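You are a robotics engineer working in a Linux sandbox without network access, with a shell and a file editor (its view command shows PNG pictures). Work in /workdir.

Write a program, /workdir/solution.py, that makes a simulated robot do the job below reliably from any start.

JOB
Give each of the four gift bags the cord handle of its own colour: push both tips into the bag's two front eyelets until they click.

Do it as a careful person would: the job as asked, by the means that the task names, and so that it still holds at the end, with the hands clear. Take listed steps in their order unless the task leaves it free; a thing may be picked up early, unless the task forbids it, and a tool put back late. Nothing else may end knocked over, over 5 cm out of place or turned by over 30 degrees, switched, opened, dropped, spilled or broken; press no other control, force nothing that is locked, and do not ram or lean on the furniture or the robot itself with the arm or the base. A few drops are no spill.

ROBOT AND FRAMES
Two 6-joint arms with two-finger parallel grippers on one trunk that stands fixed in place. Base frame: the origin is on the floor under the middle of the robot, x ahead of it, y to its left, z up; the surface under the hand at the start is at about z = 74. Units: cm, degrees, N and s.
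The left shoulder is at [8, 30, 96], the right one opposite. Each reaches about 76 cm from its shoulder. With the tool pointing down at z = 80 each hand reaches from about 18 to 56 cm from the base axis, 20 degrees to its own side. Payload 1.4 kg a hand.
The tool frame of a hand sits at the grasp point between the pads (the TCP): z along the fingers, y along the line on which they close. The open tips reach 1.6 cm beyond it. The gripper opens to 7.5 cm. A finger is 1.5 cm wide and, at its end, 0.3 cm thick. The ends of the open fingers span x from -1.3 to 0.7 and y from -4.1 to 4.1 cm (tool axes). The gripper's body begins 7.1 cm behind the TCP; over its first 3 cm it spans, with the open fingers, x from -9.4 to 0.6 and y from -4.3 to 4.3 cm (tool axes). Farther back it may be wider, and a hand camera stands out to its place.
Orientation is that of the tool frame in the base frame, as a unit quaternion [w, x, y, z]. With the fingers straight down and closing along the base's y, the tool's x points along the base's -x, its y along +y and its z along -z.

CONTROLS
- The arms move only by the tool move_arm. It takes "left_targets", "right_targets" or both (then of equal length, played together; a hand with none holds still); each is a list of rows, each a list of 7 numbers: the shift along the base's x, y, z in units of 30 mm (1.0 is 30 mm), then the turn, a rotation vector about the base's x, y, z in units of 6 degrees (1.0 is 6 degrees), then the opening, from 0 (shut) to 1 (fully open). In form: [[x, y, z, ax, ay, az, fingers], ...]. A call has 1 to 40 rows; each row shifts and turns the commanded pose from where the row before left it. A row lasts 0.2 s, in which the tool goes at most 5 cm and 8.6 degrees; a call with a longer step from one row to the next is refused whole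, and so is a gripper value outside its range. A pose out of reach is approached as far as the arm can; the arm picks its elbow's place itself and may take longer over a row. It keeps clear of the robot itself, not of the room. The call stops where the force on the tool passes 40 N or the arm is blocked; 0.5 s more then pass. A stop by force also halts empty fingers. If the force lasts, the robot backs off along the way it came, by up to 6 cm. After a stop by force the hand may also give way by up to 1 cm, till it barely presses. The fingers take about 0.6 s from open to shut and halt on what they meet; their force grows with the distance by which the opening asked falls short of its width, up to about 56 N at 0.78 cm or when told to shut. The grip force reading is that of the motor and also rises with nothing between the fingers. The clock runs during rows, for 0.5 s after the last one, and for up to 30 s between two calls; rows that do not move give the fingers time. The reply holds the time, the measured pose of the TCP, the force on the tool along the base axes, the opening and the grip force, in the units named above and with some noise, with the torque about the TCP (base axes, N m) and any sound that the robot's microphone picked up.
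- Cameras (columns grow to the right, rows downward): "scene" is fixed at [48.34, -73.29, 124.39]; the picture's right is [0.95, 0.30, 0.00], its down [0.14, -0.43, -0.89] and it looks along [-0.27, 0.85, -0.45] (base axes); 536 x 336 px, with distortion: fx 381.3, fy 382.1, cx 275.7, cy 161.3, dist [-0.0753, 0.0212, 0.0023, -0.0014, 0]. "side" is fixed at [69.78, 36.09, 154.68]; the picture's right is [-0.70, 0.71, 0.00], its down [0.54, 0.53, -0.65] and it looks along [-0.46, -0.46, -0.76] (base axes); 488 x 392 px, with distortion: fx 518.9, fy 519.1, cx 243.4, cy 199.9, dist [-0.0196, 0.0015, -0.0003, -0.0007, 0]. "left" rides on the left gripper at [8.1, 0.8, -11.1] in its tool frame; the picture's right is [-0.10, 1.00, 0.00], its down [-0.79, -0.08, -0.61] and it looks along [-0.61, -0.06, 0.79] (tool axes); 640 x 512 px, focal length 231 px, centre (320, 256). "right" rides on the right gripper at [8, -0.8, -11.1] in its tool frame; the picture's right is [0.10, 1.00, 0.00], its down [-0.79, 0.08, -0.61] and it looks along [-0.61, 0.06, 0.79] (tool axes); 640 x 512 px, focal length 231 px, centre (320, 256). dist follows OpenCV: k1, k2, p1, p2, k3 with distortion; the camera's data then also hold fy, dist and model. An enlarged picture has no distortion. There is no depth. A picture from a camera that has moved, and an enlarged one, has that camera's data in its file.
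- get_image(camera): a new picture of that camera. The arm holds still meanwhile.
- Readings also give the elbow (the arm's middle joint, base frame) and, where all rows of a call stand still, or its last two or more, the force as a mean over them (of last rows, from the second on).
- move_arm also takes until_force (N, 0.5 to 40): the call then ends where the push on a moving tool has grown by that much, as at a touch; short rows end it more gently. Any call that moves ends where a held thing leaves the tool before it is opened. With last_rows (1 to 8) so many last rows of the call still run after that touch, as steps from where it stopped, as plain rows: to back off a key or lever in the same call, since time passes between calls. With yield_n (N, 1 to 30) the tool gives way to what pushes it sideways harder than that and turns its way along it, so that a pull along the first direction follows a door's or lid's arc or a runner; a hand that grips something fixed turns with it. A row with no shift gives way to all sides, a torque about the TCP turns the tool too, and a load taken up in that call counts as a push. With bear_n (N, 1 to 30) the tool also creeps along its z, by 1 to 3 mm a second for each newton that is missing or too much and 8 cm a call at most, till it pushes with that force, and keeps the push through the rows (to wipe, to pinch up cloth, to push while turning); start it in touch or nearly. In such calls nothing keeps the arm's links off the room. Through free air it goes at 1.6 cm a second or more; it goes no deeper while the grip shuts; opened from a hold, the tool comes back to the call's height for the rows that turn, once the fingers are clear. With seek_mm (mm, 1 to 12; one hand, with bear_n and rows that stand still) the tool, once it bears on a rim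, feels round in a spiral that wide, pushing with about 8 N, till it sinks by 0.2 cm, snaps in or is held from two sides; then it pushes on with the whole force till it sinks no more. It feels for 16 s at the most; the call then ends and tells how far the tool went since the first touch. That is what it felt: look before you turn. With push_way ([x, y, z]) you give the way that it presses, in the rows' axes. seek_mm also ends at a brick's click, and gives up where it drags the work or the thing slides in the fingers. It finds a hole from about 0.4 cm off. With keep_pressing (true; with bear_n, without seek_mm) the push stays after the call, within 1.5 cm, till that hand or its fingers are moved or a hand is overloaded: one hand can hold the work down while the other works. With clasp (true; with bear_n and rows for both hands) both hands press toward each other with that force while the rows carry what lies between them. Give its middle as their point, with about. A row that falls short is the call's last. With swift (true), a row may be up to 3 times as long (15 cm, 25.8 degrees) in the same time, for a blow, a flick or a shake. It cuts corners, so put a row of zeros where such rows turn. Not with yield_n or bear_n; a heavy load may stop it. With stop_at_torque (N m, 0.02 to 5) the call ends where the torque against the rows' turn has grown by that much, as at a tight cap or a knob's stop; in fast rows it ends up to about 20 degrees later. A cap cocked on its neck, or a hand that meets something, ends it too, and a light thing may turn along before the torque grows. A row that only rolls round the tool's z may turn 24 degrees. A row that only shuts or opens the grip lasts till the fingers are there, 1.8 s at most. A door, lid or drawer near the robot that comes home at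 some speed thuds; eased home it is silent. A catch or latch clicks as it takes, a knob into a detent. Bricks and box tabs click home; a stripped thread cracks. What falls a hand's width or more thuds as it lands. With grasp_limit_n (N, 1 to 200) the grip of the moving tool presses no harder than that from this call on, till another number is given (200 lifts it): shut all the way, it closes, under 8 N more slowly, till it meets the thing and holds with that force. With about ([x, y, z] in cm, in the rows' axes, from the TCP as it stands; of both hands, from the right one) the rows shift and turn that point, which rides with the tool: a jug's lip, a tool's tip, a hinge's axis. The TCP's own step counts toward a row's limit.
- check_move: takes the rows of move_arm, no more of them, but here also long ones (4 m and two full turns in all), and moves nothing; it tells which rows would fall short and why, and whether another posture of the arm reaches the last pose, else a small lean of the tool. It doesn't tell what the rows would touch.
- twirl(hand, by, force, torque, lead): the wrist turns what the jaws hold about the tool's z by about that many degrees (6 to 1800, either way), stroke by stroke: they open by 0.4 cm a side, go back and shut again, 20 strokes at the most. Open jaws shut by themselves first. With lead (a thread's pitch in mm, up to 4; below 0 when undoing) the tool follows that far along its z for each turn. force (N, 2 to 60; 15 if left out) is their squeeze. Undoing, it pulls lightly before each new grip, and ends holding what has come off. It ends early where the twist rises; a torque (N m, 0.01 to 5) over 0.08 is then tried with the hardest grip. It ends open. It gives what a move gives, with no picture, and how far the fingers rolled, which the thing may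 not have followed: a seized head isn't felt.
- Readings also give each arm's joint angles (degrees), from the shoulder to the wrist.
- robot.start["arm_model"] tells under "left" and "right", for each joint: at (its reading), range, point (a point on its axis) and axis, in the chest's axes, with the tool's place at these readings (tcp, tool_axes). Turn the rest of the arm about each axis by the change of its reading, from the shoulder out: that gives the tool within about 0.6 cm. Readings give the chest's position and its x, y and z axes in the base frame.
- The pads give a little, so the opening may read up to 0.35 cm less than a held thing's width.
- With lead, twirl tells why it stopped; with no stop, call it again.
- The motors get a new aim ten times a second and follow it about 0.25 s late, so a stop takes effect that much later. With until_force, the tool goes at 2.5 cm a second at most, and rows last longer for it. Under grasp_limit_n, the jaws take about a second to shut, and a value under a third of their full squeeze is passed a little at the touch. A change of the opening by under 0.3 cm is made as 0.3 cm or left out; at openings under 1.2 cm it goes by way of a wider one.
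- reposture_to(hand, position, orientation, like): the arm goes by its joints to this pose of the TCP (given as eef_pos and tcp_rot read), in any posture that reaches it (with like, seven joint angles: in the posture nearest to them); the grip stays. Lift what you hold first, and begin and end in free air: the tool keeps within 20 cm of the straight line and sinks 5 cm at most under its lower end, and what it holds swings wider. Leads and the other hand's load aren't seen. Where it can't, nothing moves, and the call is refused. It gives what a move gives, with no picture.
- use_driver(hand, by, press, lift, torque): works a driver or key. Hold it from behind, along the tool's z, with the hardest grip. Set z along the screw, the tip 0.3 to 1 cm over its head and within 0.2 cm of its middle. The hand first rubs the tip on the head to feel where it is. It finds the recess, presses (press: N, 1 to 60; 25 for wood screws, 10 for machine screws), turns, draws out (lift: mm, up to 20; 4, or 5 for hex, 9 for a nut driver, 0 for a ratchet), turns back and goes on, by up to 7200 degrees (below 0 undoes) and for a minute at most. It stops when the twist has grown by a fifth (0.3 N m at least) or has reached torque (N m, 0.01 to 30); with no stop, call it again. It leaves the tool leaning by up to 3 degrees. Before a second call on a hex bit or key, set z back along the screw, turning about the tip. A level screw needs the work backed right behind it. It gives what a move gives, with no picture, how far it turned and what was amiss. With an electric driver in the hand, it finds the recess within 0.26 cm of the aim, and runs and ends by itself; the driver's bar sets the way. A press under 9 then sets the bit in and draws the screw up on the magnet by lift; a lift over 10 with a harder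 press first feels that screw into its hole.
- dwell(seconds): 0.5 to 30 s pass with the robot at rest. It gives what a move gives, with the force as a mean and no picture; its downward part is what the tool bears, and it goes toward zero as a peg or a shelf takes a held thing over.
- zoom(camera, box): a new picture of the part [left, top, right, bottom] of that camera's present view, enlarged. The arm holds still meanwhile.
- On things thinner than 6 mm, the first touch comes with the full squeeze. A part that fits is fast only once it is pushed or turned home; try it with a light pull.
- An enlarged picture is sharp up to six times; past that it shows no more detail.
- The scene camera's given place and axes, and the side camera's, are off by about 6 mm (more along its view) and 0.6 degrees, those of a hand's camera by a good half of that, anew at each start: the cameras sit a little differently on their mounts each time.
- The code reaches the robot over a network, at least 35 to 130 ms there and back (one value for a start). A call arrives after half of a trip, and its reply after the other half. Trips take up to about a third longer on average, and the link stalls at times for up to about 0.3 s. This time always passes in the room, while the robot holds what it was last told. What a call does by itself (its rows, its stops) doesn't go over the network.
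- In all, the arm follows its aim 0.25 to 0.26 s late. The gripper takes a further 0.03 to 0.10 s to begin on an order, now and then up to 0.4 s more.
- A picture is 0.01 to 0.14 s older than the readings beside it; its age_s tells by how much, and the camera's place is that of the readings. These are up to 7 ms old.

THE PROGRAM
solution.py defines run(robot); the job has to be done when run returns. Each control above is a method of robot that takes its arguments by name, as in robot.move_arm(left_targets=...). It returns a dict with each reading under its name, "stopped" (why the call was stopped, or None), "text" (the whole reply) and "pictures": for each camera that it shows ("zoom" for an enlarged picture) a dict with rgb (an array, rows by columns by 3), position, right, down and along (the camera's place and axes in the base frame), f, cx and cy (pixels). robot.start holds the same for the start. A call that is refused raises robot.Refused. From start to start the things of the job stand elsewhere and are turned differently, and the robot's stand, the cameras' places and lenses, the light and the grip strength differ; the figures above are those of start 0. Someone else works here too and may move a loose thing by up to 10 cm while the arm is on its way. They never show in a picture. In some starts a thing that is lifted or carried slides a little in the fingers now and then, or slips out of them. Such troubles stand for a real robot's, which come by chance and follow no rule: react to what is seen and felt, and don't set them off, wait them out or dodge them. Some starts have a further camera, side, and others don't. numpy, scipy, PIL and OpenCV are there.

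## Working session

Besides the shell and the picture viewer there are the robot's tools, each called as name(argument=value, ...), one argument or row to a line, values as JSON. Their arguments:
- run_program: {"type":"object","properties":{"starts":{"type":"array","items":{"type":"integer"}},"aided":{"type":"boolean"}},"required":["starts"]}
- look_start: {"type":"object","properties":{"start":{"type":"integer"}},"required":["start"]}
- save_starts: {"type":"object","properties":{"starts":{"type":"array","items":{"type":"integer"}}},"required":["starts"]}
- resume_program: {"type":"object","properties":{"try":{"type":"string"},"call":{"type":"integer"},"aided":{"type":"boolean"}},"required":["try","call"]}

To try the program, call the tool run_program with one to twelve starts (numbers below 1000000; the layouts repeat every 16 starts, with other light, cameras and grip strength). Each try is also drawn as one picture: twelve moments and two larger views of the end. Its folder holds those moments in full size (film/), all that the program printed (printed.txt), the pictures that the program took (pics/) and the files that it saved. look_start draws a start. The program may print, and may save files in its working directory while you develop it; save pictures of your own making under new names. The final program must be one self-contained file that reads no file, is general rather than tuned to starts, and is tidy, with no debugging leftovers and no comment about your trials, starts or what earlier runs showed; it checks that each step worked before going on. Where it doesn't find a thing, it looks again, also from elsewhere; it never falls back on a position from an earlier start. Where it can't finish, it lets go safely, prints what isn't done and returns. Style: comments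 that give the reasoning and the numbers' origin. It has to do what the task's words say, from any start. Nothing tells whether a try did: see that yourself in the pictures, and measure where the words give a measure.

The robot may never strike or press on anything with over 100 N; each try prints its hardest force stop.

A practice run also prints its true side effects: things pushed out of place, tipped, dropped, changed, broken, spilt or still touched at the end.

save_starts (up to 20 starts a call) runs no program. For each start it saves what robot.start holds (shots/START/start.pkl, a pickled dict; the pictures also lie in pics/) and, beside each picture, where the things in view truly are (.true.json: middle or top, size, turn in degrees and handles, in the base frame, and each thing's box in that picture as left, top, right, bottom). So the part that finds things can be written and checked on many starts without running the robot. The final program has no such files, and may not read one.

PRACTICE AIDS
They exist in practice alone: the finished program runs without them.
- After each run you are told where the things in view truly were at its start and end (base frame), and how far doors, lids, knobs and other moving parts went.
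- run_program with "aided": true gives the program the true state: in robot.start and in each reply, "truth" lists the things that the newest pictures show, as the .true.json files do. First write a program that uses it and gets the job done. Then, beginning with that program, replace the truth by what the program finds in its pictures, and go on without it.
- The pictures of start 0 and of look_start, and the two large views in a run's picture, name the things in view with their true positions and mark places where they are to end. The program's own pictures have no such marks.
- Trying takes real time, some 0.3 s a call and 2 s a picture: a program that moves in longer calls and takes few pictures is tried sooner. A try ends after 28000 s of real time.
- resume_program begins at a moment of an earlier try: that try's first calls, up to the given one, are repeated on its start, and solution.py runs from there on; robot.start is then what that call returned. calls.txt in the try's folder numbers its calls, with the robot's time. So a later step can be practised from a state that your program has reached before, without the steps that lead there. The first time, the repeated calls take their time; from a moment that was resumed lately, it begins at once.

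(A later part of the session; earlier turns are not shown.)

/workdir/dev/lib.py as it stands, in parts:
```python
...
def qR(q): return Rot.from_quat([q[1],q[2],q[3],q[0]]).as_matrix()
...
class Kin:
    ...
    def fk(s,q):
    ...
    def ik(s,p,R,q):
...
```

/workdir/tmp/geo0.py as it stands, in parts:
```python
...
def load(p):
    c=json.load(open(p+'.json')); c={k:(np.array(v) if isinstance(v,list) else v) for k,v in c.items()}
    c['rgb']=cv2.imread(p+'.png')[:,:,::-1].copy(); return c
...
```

```bash
cd /workdir; cat > dev/vis.py <<'E'
import cv2, numpy as np
from scipy.optimize import least_squares
from scipy.spatial.transform import Rotation as Rot
TABLE=74.0
EYE_Z=85.3; EYE_HALF=2.5; EMBLEM_DROP=4.96; DOT_RING=1.355; DOT_R=0.46; RING_R=2.48; SQUASH=0.977; HOLE_R=0.35
def rotvec(v): return Rot.from_rotvec(v).as_matrix()
class View:
    def __init__(s,pic):
        s.rgb=np.asarray(pic['rgb'])[:,:,:3].astype(np.float32)
        s.p=np.array(pic['position'],float)
        s.R=Rot.from_matrix(np.array([pic['right'],pic['down'],pic['along']]).T).as_matrix()
        s.f=pic['f']; s.c=np.array([pic['cx'],pic['cy']])-0.5
    def project(s,X):
        Y=(np.asarray(X)-s.p)@s.R
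        return Y[...,:2]/np.maximum(Y[...,2:],0.5)*s.f+s.c
    def onto(s,uv,axis,level):
        d=np.concatenate([(np.asarray(uv)-s.c)/s.f,np.ones(np.shape(uv)[:-1]+(1,))],-1)@s.R.T
        return s.p+d*((level-s.p[axis])/d[...,axis])[...,None]
    def sample(s,img,X,fill=0):
        uv=s.project(X).astype(np.float32)
        return cv2.remap(img,uv[...,0],uv[...,1],cv2.INTER_LINEAR,borderValue=(fill,)*3)
def paleness(rgb):
    hi,lo=rgb.max(2),rgb.min(2)
    return 1-(hi-lo)/(hi+12)
DOTS=np.array([[DOT_RING*np.cos(t),SQUASH*DOT_RING*np.sin(t)-EMBLEM_DROP] for t in np.arange(8)*np.pi/4])
EYES=np.array([[-EYE_HALF,0],[EYE_HALF,0]])
def face_print(y,z,soft):
    step=lambda d:1/(1+np.exp(np.clip(-1.7*d/soft,-30,30)))
    r=np.hypot(y,(z+EMBLEM_DROP)/SQUASH)
    out=step(RING_R+0.05-r)-step(RING_R-0.05-r)
    for a,b in DOTS: out=out+step(DOT_R-np.hypot(y-a,(z-b)/SQUASH))
    for a,b in EYES: out=out+step(HOLE_R-np.hypot(y-a,z-b))
    return out.astype(np.float32)
def grid(half,res):
    t=np.arange(-round(half/res),round(half/res)+1)*res
    return np.meshgrid(t,t)
def match(view,pale,origin,at,half,reach,res,soft):
    y,z=grid(half,res); T=face_print(y+at[0],z+at[1],soft)
    y,z=grid(half+reach,res)
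    X=origin+np.stack([0*y,y+at[0],z+at[1]],-1)
    S=cv2.matchTemplate(view.sample(pale,X),T,cv2.TM_CCOEFF_NORMED)
    j,i=np.unravel_index(S.argmax(),S.shape); n=len(S)
    if not(0<i<n-1 and 0<j<n-1): return 0,None
    top=lambda a,b,c:0.5*(a-c)/min(a-2*b+c,-1e-9)
    dy=(i+top(*S[j,i-1:i+2])-n//2)*res; dz=(j+top(*S[j-1:j+2,i])-n//2)*res
    return S[j,i],view.project(origin+[0,at[0]+dy,at[1]+dz])
def fit_pose(view,X,uv,px,pos_sd=1.5,rot_sd=4):
    p0,R0=view.p0,view.R0
    def res(x):
        view.p,view.R=p0+x[:3],rotvec(x[3:])@R0
        return np.r_[((view.project(X)-uv)/px).ravel(),x[:3]/pos_sd,np.degrees(x[3:])/rot_sd]
    r=least_squares(res,np.r_[view.p-p0,Rot.from_matrix(view.R@R0.T).as_rotvec()],loss='soft_l1',x_scale=[1,1,1,.05,.05,.05])
    res(r.x); return r
def locate(view,bags,reach=3.5):
    view.p0,view.R0=view.p.copy(),view.R.copy()
    pale=cv2.GaussianBlur(paleness(view.rgb),(0,0),0.5)
    X,uv=[],[]
    for o in bags:
        s,p=match(view,pale,o,(0,-EMBLEM_DROP),2.7,reach,0.1,0.18)
        if s>0.5: X.append(o+[0,0,-EMBLEM_DROP]);uv.append(p)
    if not X: return None
    fit_pose(view,np.array(X),np.array(uv),view.f/231)
    for reach,least in((0.9,0.7),(0.3,0.75)):
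        X,uv,tag=[],[],[]
        for b,o in enumerate(bags):
            soft=max(0.04,0.9*np.linalg.norm(o-view.p)/view.f)
            spots=[(a,0.7,0.3) for a in DOTS] if reach<0.5 else [((0,-EMBLEM_DROP),2.7,reach)]
            for k,(at,half,rr) in enumerate(spots+[(a,0.55,reach) for a in EYES]):
                s,p=match(view,pale,o,at,half,rr,0.05,soft)
                if s>least: X.append(o+[0,*at]);uv.append(p);tag.append((b,k,s))
        if len(X)<2: return None
        r=fit_pose(view,np.array(X),np.array(uv),0.25)
    view.obs=(np.array(X),np.array(uv),tag); view.fit=r
    return np.median(np.linalg.norm(view.project(np.array(X))-uv,axis=1))
E
cat > tmp/cal1.py <<'E'
import sys,pickle; sys.path.insert(0,'/workdir/dev')
from vis import *
from lib import Kin,qR
np.set_printoptions(precision=2,suppress=True,linewidth=200)
out={}
for s,x,y in((0,47.0,-27.9),(20,52,-17.7),(43,52,-17.7),(77,52,-17.7)):
    L=pickle.load(open(f'runs/012_start{s}/log.pkl','rb'));last=L[0][2]
    bags=[np.array([x,y+12.6*i,EYE_Z]) for i in range(4)];out[s]=[]
    acc=[]
    for n,k,r in L[1:]:
        if n=='move_arm': last=r;continue
        v=View(list(r['pictures'].values())[0]);e=locate(v,bags)
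        if e is None: print(s,n,k['camera'],'fail');continue
        d=np.degrees(Rot.from_matrix(v.R@v.R0.T).as_rotvec())
        if s in(0,20):print(s,n[0],k['camera'][0],len(v.obs[0]),'%.2f'%e,v.p-v.p0,d)
        out[s].append((k['camera'],n,np.array(last[k['camera']+'_joint angles']),v.p0,v.R0,v.p,v.R,v.obs,v.f,v.c,last))
        if n=='zoom':
            yy,zz=np.meshgrid(np.arange(-5.5,5.5,.02),np.arange(2.5,-11.5,-.02))
            for b,o in enumerate(bags):
                if sum(t[0]==b for t in v.obs[2])==10: acc.append(v.sample(v.rgb,o+np.stack([0*yy,yy,zz],-1)))
    if s==77: cv2.imwrite('tmp/a.png',np.hstack(acc[:3])[:,:,::-1])
    pickle.dump(acc,open(f'tmp/acc{s}.pkl','wb'))
pickle.dump(out,open('tmp/cal.pkl','wb'))
E
time python3 tmp/cal1.py
```

```text
0 g l 28 0.13 [-0.25  0.34  0.16] [ 2.43 -2.28 -1.2 ]
0 z l 10 0.10 [-0.15  0.3   0.25] [ 2.43 -2.06 -1.1 ]
0 g l 37 0.11 [-0.25  0.18 -0.07] [ 2.09 -2.83 -1.34]
0 z l 20 0.09 [-0.14  0.19  0.05] [ 2.08 -2.5  -1.36]
0 g l 10 0.04 [-0.4   0.16  0.05] [ 2.48 -1.93 -1.6 ]
0 g l 30 0.30 [0.16 0.22 0.2 ] [ 2.12 -3.29 -0.67]
0 g l 27 0.21 [-0.08  0.28 -0.02] [ 2.13 -2.85 -1.8 ]
0 g l 32 0.10 [-0.09  0.08 -0.07] [ 1.68 -3.3  -1.44]
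0 g l 26 0.25 [-0.15  0.11  0.21] [ 2.22 -2.74 -1.69]
0 g l 34 0.12 [-0.36  0.11 -0.21] [ 1.69 -2.56 -2.06]
0 g l 23 0.14 [0.1  0.08 0.39] [ 1.96 -2.81 -1.13]
0 g l 38 0.12 [-0.14  0.14 -0.01] [ 1.89 -2.8  -1.46]
0 g l 19 0.09 [-0.33  0.14  0.11] [ 2.07 -2.17 -1.99]
0 g l 38 0.13 [-0.42  0.08 -0.33] [ 1.87 -2.74 -1.61]
0 g l 37 0.11 [-0.51  0.07 -0.35] [ 1.96 -3.05 -1.44]
0 g l 19 0.05 [-0.53  0.11 -0.19] [ 1.97 -2.51 -2.11]
0 g l 34 0.18 [0.   0.15 0.27] [ 2.04 -3.38 -0.71]
0 g l 35 0.18 [0.06 0.32 0.25] [ 2.65 -2.45 -0.85]
0 g r 38 0.09 [-0.25  0.07  0.25] [ 0.29 -0.54 -1.78]
0 z r 27 0.11 [-0.32  0.07  0.14] [ 0.31 -0.83 -1.77]
0 g r 38 0.08 [-0.27  0.12  0.09] [ 0.38 -0.94 -1.68]
0 z r 27 0.08 [-0.3   0.11  0.06] [ 0.38 -0.98 -1.67]
0 g r 36 0.09 [-0.2   0.22 -0.12] [ 0.14 -1.57 -1.5 ]
0 g r 29 0.10 [-0.35  0.27 -0.3 ] [-0.21 -1.97 -1.21]
0 g r 24 0.08 [-0.4   0.08  0.2 ] [ 0.3  -0.61 -1.69]
0 g r 38 0.08 [-0.31  0.22  0.17] [ 0.39 -1.06 -1.3 ]
0 g r 27 0.12 [-0.17  0.06 -0.01] [-0.1  -1.29 -1.7 ]
0 g r 30 0.11 [-0.29  0.1  -0.12] [ 0.39 -1.2  -1.79]
0 g r 38 0.10 [-0.23  0.2   0.22] [ 0.23 -0.84 -1.68]
0 g r 36 0.08 [-0.23  0.05 -0.06] [ 0.25 -1.43 -1.72]
0 g r 38 0.11 [-0.4   0.05  0.22] [-0.06  0.09 -1.95]
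0 g r 22 0.13 [-0.26  0.05  0.22] [ 0.13 -0.99 -1.65]
0 g r 26 0.10 [-0.38  0.09  0.3 ] [ 0.24 -0.48 -1.75]
0 g r 27 0.11 [-0.25 -0.07  0.21] [-0.32 -0.49 -1.97]
0 get_image right fail
0 g r 36 0.08 [-0.28  0.14  0.23] [ 0.15 -0.4  -1.52]
20 g l 37 0.06 [-0.39  0.25  0.59] [1.64 2.59 0.45]
20 z l 20 0.06 [-0.27  0.3   0.72] [1.59 2.94 0.37]
20 g l 37 0.06 [-0.16  0.54  0.43] [2.81 2.03 0.39]
20 z l 29 0.05 [-0.13  0.55  0.47] [2.83 2.12 0.41]
20 g l 11 0.03 [-0.15 -0.05  0.68] [1.73 2.67 0.2 ]
20 g l 24 0.07 [-0.19  1.1   0.71] [2.65 2.67 0.76]
20 g l 18 0.05 [-0.3   0.37  0.62] [1.93 2.15 0.13]
20 g l 19 0.06 [0.06 0.84 0.52] [3.45 1.41 0.45]
20 g l 23 0.06 [-0.38  0.35  0.63] [2.28 2.01 0.32]
20 g l 33 0.05 [0.32 0.57 0.23] [3.55 1.26 0.28]
20 g l 9 0.73 [-0.03  1.12  0.78] [-0.16  2.23  0.91]
20 g l 34 0.08 [-0.    0.71  0.32] [3.25 1.33 0.36]
20 g l 19 0.05 [-0.14  0.11  0.45] [2.4  1.92 0.13]
20 g l 36 0.05 [ 0.21  0.67 -0.25] [3.8  0.75 0.45]
20 g l 35 0.06 [ 0.08  0.75 -0.05] [3.86 1.14 0.31]
20 g l 24 0.05 [0.02 0.11 0.36] [2.74 1.86 0.28]
20 g l 25 0.05 [-0.28  1.07  0.4 ] [2.74 1.9  0.68]
20 g l 29 0.08 [-0.58  0.36  0.48] [1.27 2.82 0.52]
20 g r 38 0.10 [ 0.07 -0.13  0.37] [-3.68  0.86  1.39]
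20 z r 17 0.13 [-0.08 -0.11  0.15] [-3.71  0.34  1.34]
20 g r 37 0.10 [ 0.1  -0.19  0.02] [-4.11 -0.29  1.51]
20 z r 27 0.06 [ 0.1  -0.19  0.02] [-4.13 -0.27  1.5 ]
20 g r 34 0.08 [ 0.14 -0.17 -0.15] [-4.03 -0.33  2.13]
20 g r 26 0.05 [-0.11 -0.15 -0.26] [-4.16 -0.04  2.65]
20 g r 27 0.08 [ 0.18 -0.19  0.46] [-3.98  0.23  1.33]
20 g r 37 0.10 [ 0.02 -0.01  0.42] [-3.83  0.51  1.97]
20 g r 28 0.07 [ 0.07 -0.26 -0.12] [-4.15  0.03  1.85]
20 g r 25 0.11 [ 0.16 -0.34 -0.22] [-4.31 -0.69  1.37]
20 g r 31 0.09 [-0.    0.05  0.34] [-3.64  0.97  1.6 ]
20 g r 24 0.08 [ 0.27 -0.4  -0.04] [-4.06 -0.66  1.88]
20 g r 31 0.09 [-0.05  0.02  0.03] [-3.36  0.04  1.15]
20 g r 26 0.08 [ 0.22 -0.25  0.55] [-3.82  0.55  1.89]
20 g r 11 0.12 [0.44 0.14 0.7 ] [-3.87  0.83  1.57]
20 g r 21 0.11 [ 0.4  -0.32  0.35] [-3.63 -0.28  1.56]
20 g r 9 0.11 [ 0.41 -0.15  0.08] [-3.79 -0.72  0.83]
20 g r 33 0.10 [ 0.02 -0.04  0.16] [-3.56  0.71  1.79][ WARN:0@11.898] global loadsave.cpp:1063 imwrite_ Unsupported depth image for selected encoder is fallbacked to CV_8U.

real	0m12.184s
user	0m11.971s
sys	0m0.294s
```

```bash
cd /workdir; cat > tmp/cal2.py <<'E'
import sys,pickle; sys.path.insert(0,'/workdir/dev')
from vis import *
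from lib import Kin,qR
np.set_printoptions(precision=2,suppress=True,linewidth=200)
out=pickle.load(open('tmp/cal.pkl','rb'))
for s,D in out.items():
    s0=pickle.load(open(f'runs/012_start{s}/log.pkl','rb'))[0][2]
    Ks={h:Kin(s0,h) for h in('left','right')}
    D=[d for d in D if len(d[7][0])>=15]
    Q=[Ks[d[0]].ik(np.array(d[10][d[0]+'_eef_pos']),qR(d[10][d[0]+'_tcp_rot']),d[2][Ks[d[0]].idx])[0] for d in D]
    FK=[Ks[d[0]].fk(q) for d,q in zip(D,Q)]
    for mode in('const','joints','joints+sag'):
        def pose(x,i):
            d=D[i];a=x[4:].reshape(2,-1)[int(d[0]=='right')];p,R,J=FK[i]
            dq=np.radians(a[:6])*(mode!='const')
            if 'sag' in mode: dq=dq+np.radians(a[12:18])*(J[2]+J[4]*3)/30
            tw=J@dq
            dR=rotvec(tw[3:]+R@np.radians(a[9:12]))
            return p+tw[:3]+rotvec(tw[3:])@(d[3]-p)+R@a[6:9]-x[:3],dR@d[4]
        def res(x):
            r=[]
            for i,d in enumerate(D):
                p,R=pose(x,i);X,uv,_=d[7]
                X=X+0;b=np.array([t[0] for t in d[7][2]]);X[:,1]+=x[3]*(b-1.5)
                Y=(X-p)@R;r.append(((Y[:,:2]/Y[:,2:]*d[8]+d[9]-uv)*231/d[8]).ravel())
            A=x[4:].reshape(2,-1)
            sd=np.r_[[3]*6,[.4]*3,[.4 if mode!='const' else 4]*3,[1]*6]
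            return np.r_[np.concatenate(r)/3,(A/sd).ravel(),x[:3]/2]
        r=least_squares(res,np.zeros(40),loss='soft_l1')
        e=[]
        for i,d in enumerate(D):
            p,R=pose(r.x,i);T=FK[i][0];loc=d[4].T@(T-d[3])
            e.append(np.r_[p+R@loc-d[5]-d[6]@loc,np.degrees(Rot.from_matrix(R@d[6].T).as_rotvec())])
        print(s,mode,'rack',r.x[:4],'rms at tcp',np.sqrt(np.mean(np.square(e),0)))
        if mode!='const': print(r.x[4:].reshape(2,-1))
acc=pickle.load(open('tmp/acc20.pkl','rb'))+pickle.load(open('tmp/acc77.pkl','rb'))
m=np.mean([paleness(a) for a in acc],0);yy,zz=np.meshgrid(np.arange(-5.5,5.5,.02),np.arange(2.5,-11.5,-.02))
t=face_print(yy,zz,0.05)
cv2.imwrite('tmp/a.png',np.hstack([acc[0][:,:,::-1],np.dstack([m,m,t])*255]).clip(0,255).astype(np.uint8))
E
python3 tmp/cal2.py
```

```text
0 const rack [-0.88  0.36 -0.21 -0.07] rms at tcp [0.3  0.23 0.33 0.38 1.59 0.34]
0 joints rack [-0.03  0.05 -0.32  0.09] rms at tcp [0.11 0.16 0.19 0.14 0.55 0.18]
[[ 0.27  0.16 -0.43 -0.79  1.6  -2.51  0.55  0.03 -0.38 -0.44 -0.4   0.03  0.   -0.    0.    0.    0.    0.  ]
 [ 0.16  0.89  0.02 -0.62  1.01  1.7   0.21 -0.27 -0.73 -0.26 -0.25  0.06  0.    0.    0.    0.    0.    0.  ]]
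0 joints+sag rack [-0.08  0.03  0.03  0.1 ] rms at tcp [0.14 0.16 0.15 0.13 0.38 0.2 ]
[[ 0.42 -1.14  0.19 -0.47  1.7  -2.47  0.57  0.04 -0.33 -0.49 -0.37  0.03  0.   -0.6   0.72 -0.71  0.26 -0.16]
 [ 0.22 -0.25  0.85 -0.45  1.04  1.68  0.21 -0.24 -0.73 -0.14 -0.24  0.06 -0.   -0.42  0.82 -1.15 -0.37 -0.26]]
20 const rack [ 0.08 -1.34  0.28  0.37] rms at tcp [0.95 0.49 0.45 0.71 2.06 0.38]
20 joints rack [-1.5  -0.44 -0.63  0.09] rms at tcp [0.14 0.21 0.3  0.13 0.8  0.28]
[[-0.32  0.85  0.48  2.24  0.12 -0.31  0.64 -0.5  -1.09 -0.32 -0.21  0.06 -0.    0.    0.   -0.   -0.   -0.  ]
 [ 0.72  1.21  0.64  0.95  1.71 -2.18  0.25 -0.09 -1.06 -0.11 -0.24 -0.    0.    0.    0.    0.    0.    0.  ]]
20 joints+sag rack [-1.51 -0.53 -0.14  0.12] rms at tcp [0.19 0.24 0.25 0.13 0.55 0.29]
[[-0.27  0.06  0.8   2.77  0.11 -0.35  0.68 -0.54 -1.15 -0.42 -0.24  0.07 -0.   -0.25  0.74 -0.87  0.05 -0.03]
 [ 0.7  -0.55  2.06  1.13  1.86 -2.27  0.3  -0.04 -1.05 -0.   -0.14 -0.03  0.   -0.63  1.3  -1.3  -0.36 -0.16]]
43 const rack [-0.74 -1.93 -0.32 -0.09] rms at tcp [0.33 0.24 0.29 0.7  1.15 0.46]
43 joints rack [ 0.22  0.31 -0.21  0.09] rms at tcp [0.28 0.24 0.18 0.18 0.38 0.42]
[[-1.16  0.59 -0.19  1.28  1.81  1.36  0.77 -0.01 -1.16  0.26 -0.05 -0.02  0.    0.   -0.    0.    0.    0.  ]
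 [ 1.02  0.47  0.18 -3.29  0.6   3.    0.34  0.09 -0.96 -0.1  -0.28 -0.    0.    0.    0.    0.    0.    0.  ]]
43 joints+sag rack [0.08 0.2  0.43 0.09] rms at tcp [0.28 0.22 0.13 0.16 0.4  0.39]
[[-1.01 -0.68  0.44  1.87  1.72  1.35  0.81 -0.08 -1.19  0.03 -0.08 -0.    0.   -0.43  1.03 -1.47  0.59 -0.03]
 [ 1.08 -1.79  1.56 -3.    0.8   2.95  0.32  0.16 -0.99  0.   -0.12 -0.02  0.   -0.8   0.95 -0.34 -0.41  0.05]]
77 const rack [-0.46  0.79  0.26 -0.04] rms at tcp [0.4  0.27 0.6  0.62 2.22 0.49]
77 joints rack [ 0.9  -0.64 -0.08  0.08] rms at tcp [0.24 0.17 0.23 0.13 0.54 0.28]
[[ 0.37 -0.2   0.03 -3.    0.45  1.12  0.19  0.1  -0.34  0.02 -0.47 -0.02  0.   -0.    0.   -0.   -0.   -0.  ]
 [-1.75  1.76 -0.56 -0.81 -1.87 -2.52  0.1  -0.21 -0.95 -0.81  0.37 -0.01  0.    0.    0.    0.    0.    0.  ]]
77 joints+sag rack [ 0.75 -0.77  0.35  0.08] rms at tcp [0.29 0.16 0.19 0.13 0.45 0.33]
[[ 0.53 -1.58  0.24 -2.4   0.48  1.15  0.23 -0.04 -0.26 -0.14 -0.47  0.01  0.   -0.42  0.23 -0.26 -1.18  0.16]
 [-1.77 -0.47  1.11 -0.83 -1.74 -2.63  0.16 -0.12 -0.92 -0.66  0.51 -0.03  0.   -0.91  1.23 -1.52  0.05 -0.37]]
```

View /workdir/tmp/a.png

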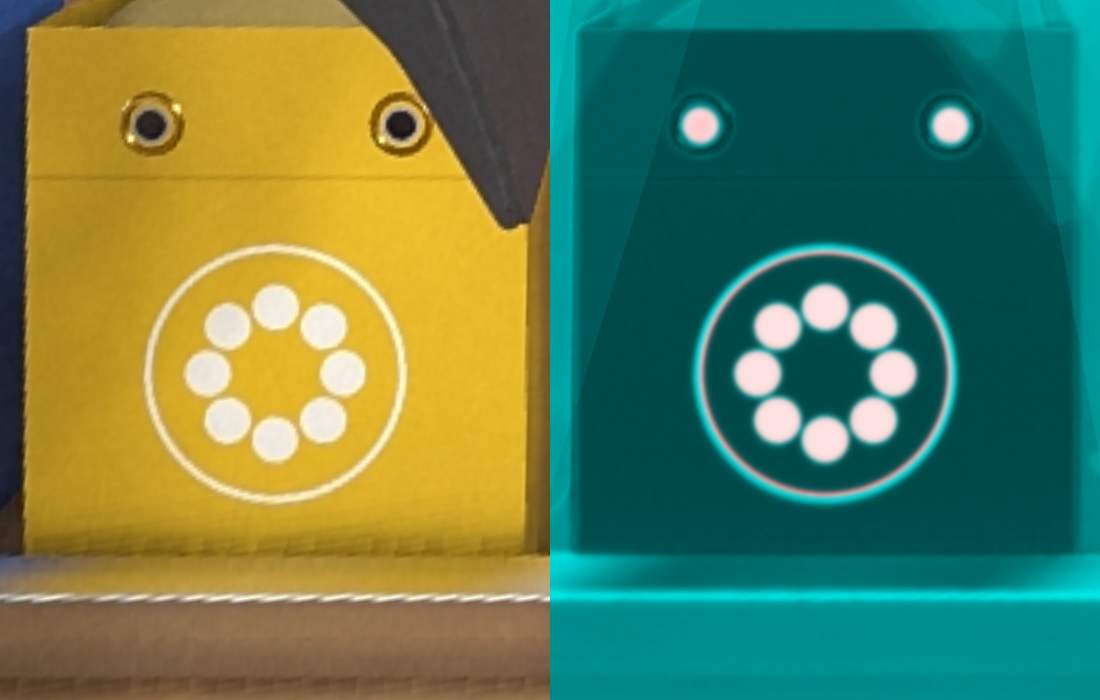

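```bash
cd /workdir; sed -i 's/DOT_R=0.46; RING_R=2.48/DOT_R=0.45; RING_R=2.55/' dev/vis.py; python3 tmp/cal1.py >/dev/null 2>&1; cat > tmp/geo2.py <<'E'
import sys,pickle; sys.path.insert(0,'/workdir/dev')
from vis import *
np.set_printoptions(precision=3,suppress=True,linewidth=200)
out=pickle.load(open('tmp/cal.pkl','rb'))
for s,D in out.items():
    D=[d for d in D if len(d[7][0])>=17]
    def res(x):
        g=x[:12];r=[]
        for d,c in zip(D,x[12:].reshape(-1,6)):
            X,uv,tag=d[7];b=np.array([t[0] for t in tag]);k=np.array([t[1] for t in tag]);X=X.copy();dot=k<8
            X[dot,1]+=g[0]*np.cos(k[dot]*np.pi/4);X[dot,2]+=g[1]*np.sin(k[dot]*np.pi/4)+g[2];X[~dot,0]+=g[3]
            X[:,1]+=np.r_[0,g[4:7]][b];X[:,0]+=np.r_[0,g[7:9],0][b];X[:,2]+=np.r_[0,g[9:11],0][b];X[dot,1]+=g[11]
            Y=(X-d[5]-c[:3])@rotvec(c[3:])@d[6];r.append((Y[:,:2]/Y[:,2:]*d[8]+d[9]-uv).ravel())
        return np.concatenate(r)
    r=least_squares(res,np.zeros(12+6*len(D)),loss='soft_l1',f_scale=0.1,x_scale='jac')
    print(s,r.x[:12],np.median(abs(r.fun)),np.median(abs(res(r.x*0))))
ims=[cv2.imread(f'shots/{i}/pics/000_right.png')[205:275,235:410] for i in range(16)]
cv2.imwrite('tmp/a.png',cv2.resize(np.vstack([np.hstack(ims[i::4]) for i in range(4)]),None,fx=2.5,fy=2.5,interpolation=cv2.INTER_CUBIC))
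E
python3 tmp/geo2.py
```

```text
0 [ 0.004 -0.004 -0.004 -0.066 -0.023 -0.043 -0.051 -0.008 -0.003  0.004  0.003 -0.007] 0.047276671900462475 0.06370388968426255
20 [ 0.004 -0.001 -0.012 -0.055 -0.007 -0.006  0.002 -0.001  0.003  0.001 -0.001 -0.007] 0.033796949566806234 0.041962426627108584
43 [ 0.004 -0.001 -0.011 -0.071 -0.017 -0.027 -0.022 -0.004 -0.     0.002  0.    -0.008] 0.04483247899645448 0.0568268728168988
77 [ 0.005 -0.    -0.014 -0.069 -0.003 -0.004  0.006 -0.     0.001 -0.    -0.001 -0.01 ] 0.04441450169109373 0.054186644850659604
```

View /workdir/tmp/a.png

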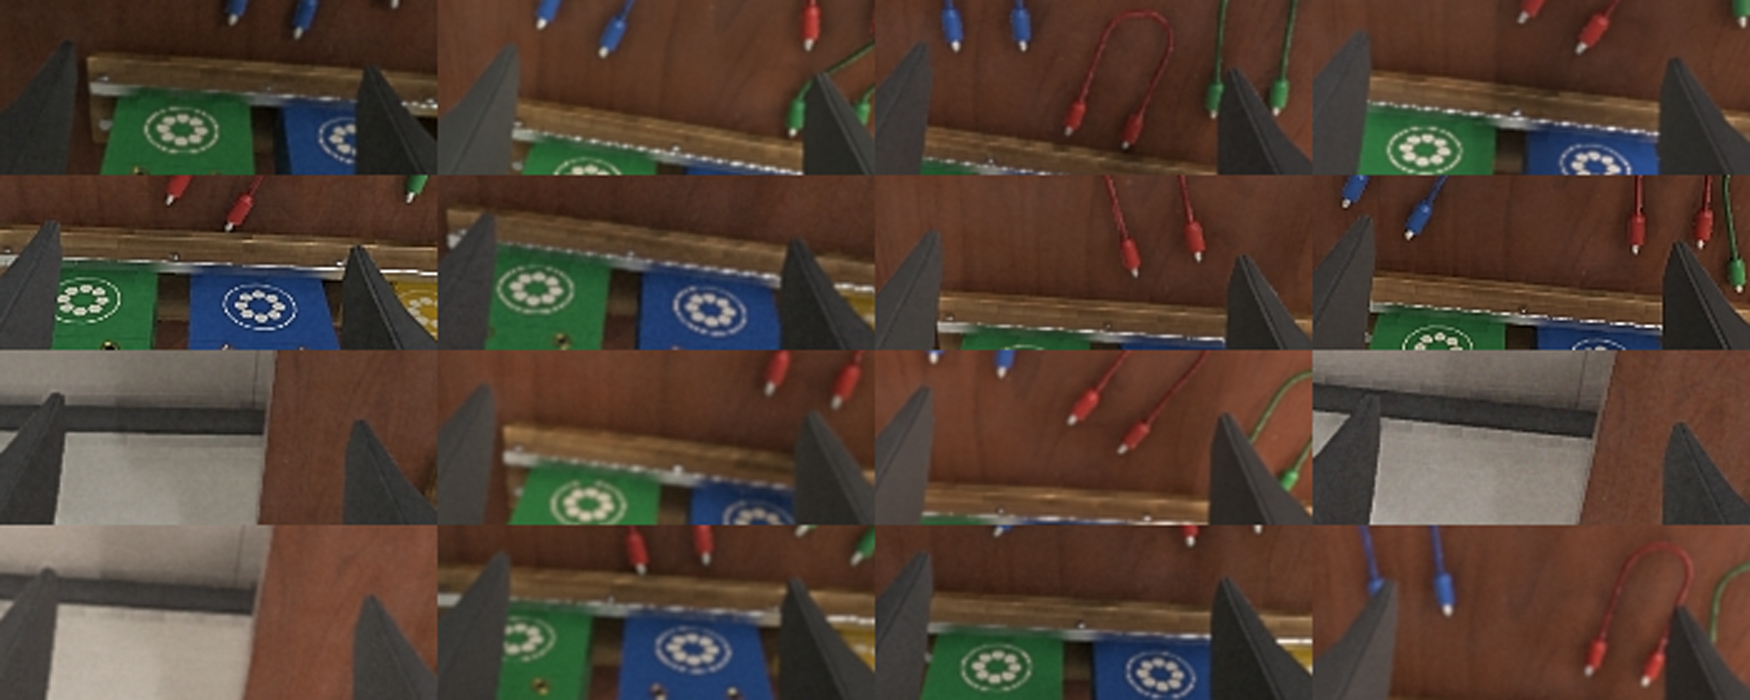

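```bash
cd /workdir; sed -i 's/EMBLEM_DROP=4.96; DOT_RING=1.355/EMBLEM_DROP=4.97; DOT_RING=1.36/; s/SQUASH=0.977/SQUASH=0.973/' dev/vis.py
cat > tmp/lay.py <<'E'
import sys,pickle,json; sys.path.insert(0,'/workdir/dev')
from vis import *
from lib import Kin,qR,tool,E
np.set_printoptions(precision=1,suppress=True,linewidth=200)
LAY={}
for i in range(16):
    s=pickle.load(open(f'shots/{i}/start.pkl','rb'));T={}
    for c in s['pictures']:
        for t in json.load(open(f'shots/{i}/pics/000_{c}.true.json'))['things']: T[(t['name'],tuple(t['centre']))]=t
    best=(-1,)
    for h in('left','right'):
      v=View(s['pictures'][h]);pale=cv2.GaussianBlur(paleness(v.rgb),(0,0),0.5)
      for x in (42,47,52,57):
        for y in np.arange(-19,17,5):
            sc=sum(max(0,match(v,pale,np.array([x,y+12.6*(k-1.5),EYE_Z]),(0,-EMBLEM_DROP),2.7,2.4,0.1,0.25)[0]-0.4) for k in range(4))
            if sc>best[0]:best=(sc,x,y)
    fp=[k[1] for k in T if k[0]=='feed plate']
    tips={c:sorted([(t['centre'][1],t['centre'][0],t['yaw']+90) for k,t in T.items() if k[0]==c+' handle tip']) for c in('green','blue','yellow','red')}
    if fp: x,y=fp[0][0]-0.5,fp[0][1]-35.5
    else: x,y=52,1
    LAY[i]=(x,y,tips)
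    print(i,np.array(best),(x,y),{c[0]:np.array([np.mean([t[1] for t in v])-x,np.mean([t[0] for t in v])-y]) for c,v in tips.items()})
pickle.dump(LAY,open('tmp/lay.pkl','wb'))
E
python3 tmp/lay.py | sed 's/array//g'
```

```text
0 [ 1. 47.  6.] (47.0, -9.0) {'g': ([-8.2,  9.3]), 'b': ([ -7. , -13.1]), 'y': ([-13.6,  15.4]), 'r': ([-10.3,  -2.3])}
1 [ 1.4 47.  -4. ] (47.0, -4.0) {'g': ([-7.2,  7.2]), 'b': ([-10.7, -19.9]), 'y': ([-16.6,  14.4]), 'r': ([ -5.3, -10.2])}
2 [  1.  47. -14.] (47.0, 1.0) {'g': ([-7.4,  3.4]), 'b': ([ -8.5, -23.1]), 'y': ([-10.2,  19.4]), 'r': ([-5.9, -5.7])}
3 [ 0.6 52.   1. ] (52, 1) {'g': ([-7. ,  5.3]), 'b': ([-11.5, -18.5]), 'y': ([-14.5,  18.1]), 'r': ([ -9.7, -10.2])}
4 [ 1. 52. 11.] (52, 1) {'g': ([-5.2, -1.1]), 'b': ([-10. , -21.3]), 'y': ([-5.4, 20.1]), 'r': ([-13.4,  -2.6])}
5 [ 1.4 47.  -4. ] (47.0, -4.0) {'g': ([-8.5, 10.6]), 'b': ([-10.6, -19. ]), 'y': ([-6.6, 21. ]), 'r': ([-11.5,  -3.6])}
6 [ 1.4 47.   6. ] (47.0, 6.0) {'g': ([-5.1,  5.2]), 'b': ([-13. , -20.1]), 'y': ([-16. ,  18.1]), 'r': ([-9.2, -4.4])}
7 [  1.  47. -14.] (47.0, -4.0) {'g': ([-7.2,  3.9]), 'b': ([ -9.8, -18.8]), 'y': ([-8.9, 18.1]), 'r': ([-5. , -8.3])}
8 [ 1.5 52.   1. ] (52.0, 1.0) {'g': ([-10. ,   6.8]), 'b': ([-12.5, -13.9]), 'y': ([-6.8, 19.3]), 'r': ([-5.2, -3.9])}
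9 [ 1.5 52.   1. ] (52.0, 1.0) {'g': ([-8.3,  8.6]), 'b': ([-17. , -13.9]), 'y': ([-15.9,  17.6]), 'r': ([-7.7, -8.9])}
10 [ 1. 52.  1.] (52.0, 1.0) {'g': ([-4.8,  9.4]), 'b': ([-15.3, -14.8]), 'y': ([-12.6,  17.1]), 'r': ([-9.6, -4.2])}
11 [ 1.1 52.   1. ] (52, 1) {'g': ([-8.5,  9.9]), 'b': ([-10.8, -20.7]), 'y': ([-15.1,   8.6]), 'r': ([-10.5,  -2.9])}
12 [ 1.5 47.  11. ] (47.0, 11.0) {'g': ([-12.6,   4.6]), 'b': ([-13. , -20.1]), 'y': ([-6.8, 17.9]), 'r': ([ -8.8, -10.1])}
13 [ 1.5 52.   1. ] (52, 1) {'g': ([-6.4,  6.6]), 'b': ([ -8.5, -23.6]), 'y': ([-13.2,   9.9]), 'r': ([-8.7, -2.3])}
14 [ 1.4 52.   1. ] (52.0, 1.0) {'g': ([-9.,  9.]), 'b': ([ -4.7, -17.8]), 'y': ([-12.6,  19.4]), 'r': ([-11.5,  -7.5])}
15 [ 0.9 57.   1. ] (52, 1) {'g': ([-7.2,  8.2]), 'b': ([-12.7, -19.1]), 'y': ([-16.8,  17.2]), 'r': ([-8. , -1.9])}
```

```bash
cd /workdir && ls && ls dev tmp runs && cat dev/lib.py
```

```text
dev
pics
runs
shots
solution.py
start0
tmp
dev:
__pycache__
lib.py
vis.py

runs:
002_start4
003_start0
004_start0
005_start0
006_start0
007_start0
007_start21
008_start0
009_start0
010_start0
011_start0
012_start0
012_start20
012_start43
012_start77

tmp:
__pycache__
a.png
acc0.pkl
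acc20.pkl
acc43.pkl
acc77.pkl
b.png
cal.pkl
cal1.py
cal2.py
cmdat.py
geo0.py
geo1.py
geo2.py
lay.pkl
lay.py
mont.py
stiff.py
import numpy as np, pickle, os, sys
from scipy.spatial.transform import Rotation as Rot
np.set_printoptions(precision=2,suppress=True,linewidth=200)
def qR(q): return Rot.from_quat([q[1],q[2],q[3],q[0]]).as_matrix()
DOWN=np.diag([-1.,1,-1])
def E(ax,a): return Rot.from_euler(ax,a,degrees=True).as_matrix()
def tool(yaw,tilt,roll=0): return E('z',yaw)@E('x',roll)@E('y',-tilt)@DOWN
class R_:
    def __init__(s,robot):
        s.robot=robot; s.last=robot.start; s.log=[]
        s.cmd={h:[np.array(s.last[h+'_eef_pos']),qR(s.last[h+'_tcp_rot'])] for h in ('left','right')}
        s.g={h:s.last[h+'_gripper_width']/7.5 if s.last[h+'_finger_force']<3 else 0 for h in ('left','right')}
        s.g={h:min(1,v) for h,v in s.g.items()}
    def pos(s,h): return np.array(s.last[h+'_eef_pos'])
    def rot(s,h): return qR(s.last[h+'_tcp_rot'])
    def call(s,name,**k):
        r=getattr(s.robot,name)(**k)
        s.log.append((name,k,r))
        if 'left_eef_pos' in r: s.last=r
        extra=[l for l in r['text'].split('\n') if not l.startswith(('left','right','chest','clock','taken')) and 'times; it has' not in l]
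        extra=[l for l in extra if 'so far' not in l]
        if extra: print('   >>',extra)
        return r
    def go(s,h,p,R=None,g=None,step=2.5,hold=1,quiet=False,**k):
        if R is None: R=s.cmd[h][1]
        if g is not None: s.g[h]=g
        g=s.g[h]
        p=np.array(p,float);d=p-s.cmd[h][0]; w=Rot.from_matrix(R@s.cmd[h][1].T).as_rotvec(degrees=True)
        n=int(max(1,np.ceil(np.linalg.norm(d)/step),np.ceil(np.linalg.norm(w)/6)))
        rows=[list(d/n/3)+list(w/n/6)+[g]]*n+[[0]*6+[g]]*hold
        r=s.call('move_arm',**{h+'_targets':rows},**k)
        s.cmd[h]=[p,R] if not r['stopped'] else [s.pos(h),s.rot(h)]
        if not quiet: s.show(h)
        return r
    def show(s,h):
        r=s.last;p,R=s.cmd[h]
        e=Rot.from_matrix(s.rot(h)@R.T).as_rotvec(degrees=True)
        print(len(s.log),h[0],'cmd',p,'err',s.pos(h)-p,e,'F',r[h+'_wrist_force'],'w',r[h+'_gripper_width'],r[h+'_finger_force'],r['stopped'] or '')
    def settle(s,h,p,R,n=4,tol=0.08,**k):
        p=np.array(p,float)
        s.go(h,p,R,quiet=True,**k)
        for i in range(n):
            e=p-s.pos(h)
            if np.linalg.norm(e)<tol: break
            s.go(h,s.cmd[h][0]+e*0.9,R,quiet=True)
        print(len(s.log),h[0],'settled',i,s.pos(h)-p,'cmd off',s.cmd[h][0]-p)
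    def tips(s,col,r=None):
        r=r or s.last
        t=r['truth']; t=t['things'] if isinstance(t,dict) else t
        return [(np.array(a['centre']),a.get('yaw',0)+90,a['tilt']) for a in t if a['name']==col+' handle tip']
    def save(s,name='log.pkl'): pickle.dump([('start',{},s.robot.start)]+s.log,open(name,'wb'))

class Kin:
    def __init__(s,start,h):
        m=start['arm_model'][h]; s.idx=[i for i,r in enumerate(m['range']) if r[1]>r[0]]
        C=np.array(start['chest axes']).T; c=np.array(start['chest position'])
        s.at=np.array(m['at'])[s.idx]; s.range=np.array(m['range'])[s.idx]
        s.pt=np.array(m['point'])[s.idx]@C.T+c; s.ax=np.array(m['axis'])[s.idx]@C.T
        s.ax/=np.linalg.norm(s.ax,axis=1)[:,None]
        s.tcp=C@np.array(m['tcp'])+c; s.R0=Rot.from_matrix(C@np.array(m['tool_axes']).T).as_matrix()
    def fk(s,q):
        R=np.eye(3);t=np.zeros(3);P=[];A=[]
        for i in range(6):
            P.append(R@s.pt[i]+t);A.append(R@s.ax[i])
            Ri=Rot.from_rotvec(s.ax[i]*np.radians(q[i]-s.at[i])).as_matrix()
            t=t+R@(s.pt[i]-Ri@s.pt[i]);R=R@Ri
        p=R@s.tcp+t;P=np.array(P);A=np.array(A)
        J=np.vstack([np.cross(A,p-P).T,A.T])
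        return p,R@s.R0,J
    def ik(s,p,R,q):
        q=np.array(q,float)
        for i in range(60):
            pp,RR,J=s.fk(q)
            e=np.r_[p-pp,Rot.from_matrix(R@RR.T).as_rotvec()*20];J=J.copy();J[3:]*=20
            if np.linalg.norm(e)<1e-3:break
            dq=np.degrees(J.T@np.linalg.solve(J@J.T+0.3*np.eye(6),e));q=np.clip(q+dq*min(1,15/np.abs(dq).max()),s.range[:,0],s.range[:,1])
        return q,np.linalg.norm(e)

class JA:
    def __init__(s,r,h):
        s.r=r;s.h=h;s.K=Kin(pickle.load(open('/workdir/shots/0/start.pkl','rb')) if 'arm_model' not in r.robot.start else r.robot.start,h)
    def q(s):
        l=s.r.last;h=s.h
        return s.K.ik(s.r.pos(h),s.r.rot(h),np.array(l[h+'_joint angles'])[s.K.idx])[0]
    def qc(s): return s.K.ik(*s.r.cmd[s.h],s.q())[0]
    def goq(s,q,**k):
        p,R,_=s.K.fk(q); k.setdefault('quiet',True); return s.r.go(s.h,p,R,**k)
BAND=np.array([0.4,1.05,0.85,1.05,0.65,0.85]); OFF=np.array([-0.2,0.2,0.15,0.05,-0.25,-0.15]); KP=np.array([80,80,80,10,10,10.])
def place(a,p,R,F=None,at=None,**k):
    q=a.q();qd,e=a.K.ik(np.array(p,float),R,q);d=qd-q
    qc=qd+BAND*np.clip(d/0.12,-1,1)-OFF
    if F is not None:
        pp,_,J=a.K.fk(qd)
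        w=np.r_[np.array(F)/100,np.cross((at-pp)/100,F)]
        qc=qc+np.degrees(J.T@w/KP)
    a.goq(qc,**k)
    return a.r.pos(a.h)-p,Rot.from_matrix(a.r.rot(a.h)@R.T).as_rotvec(degrees=True)
```

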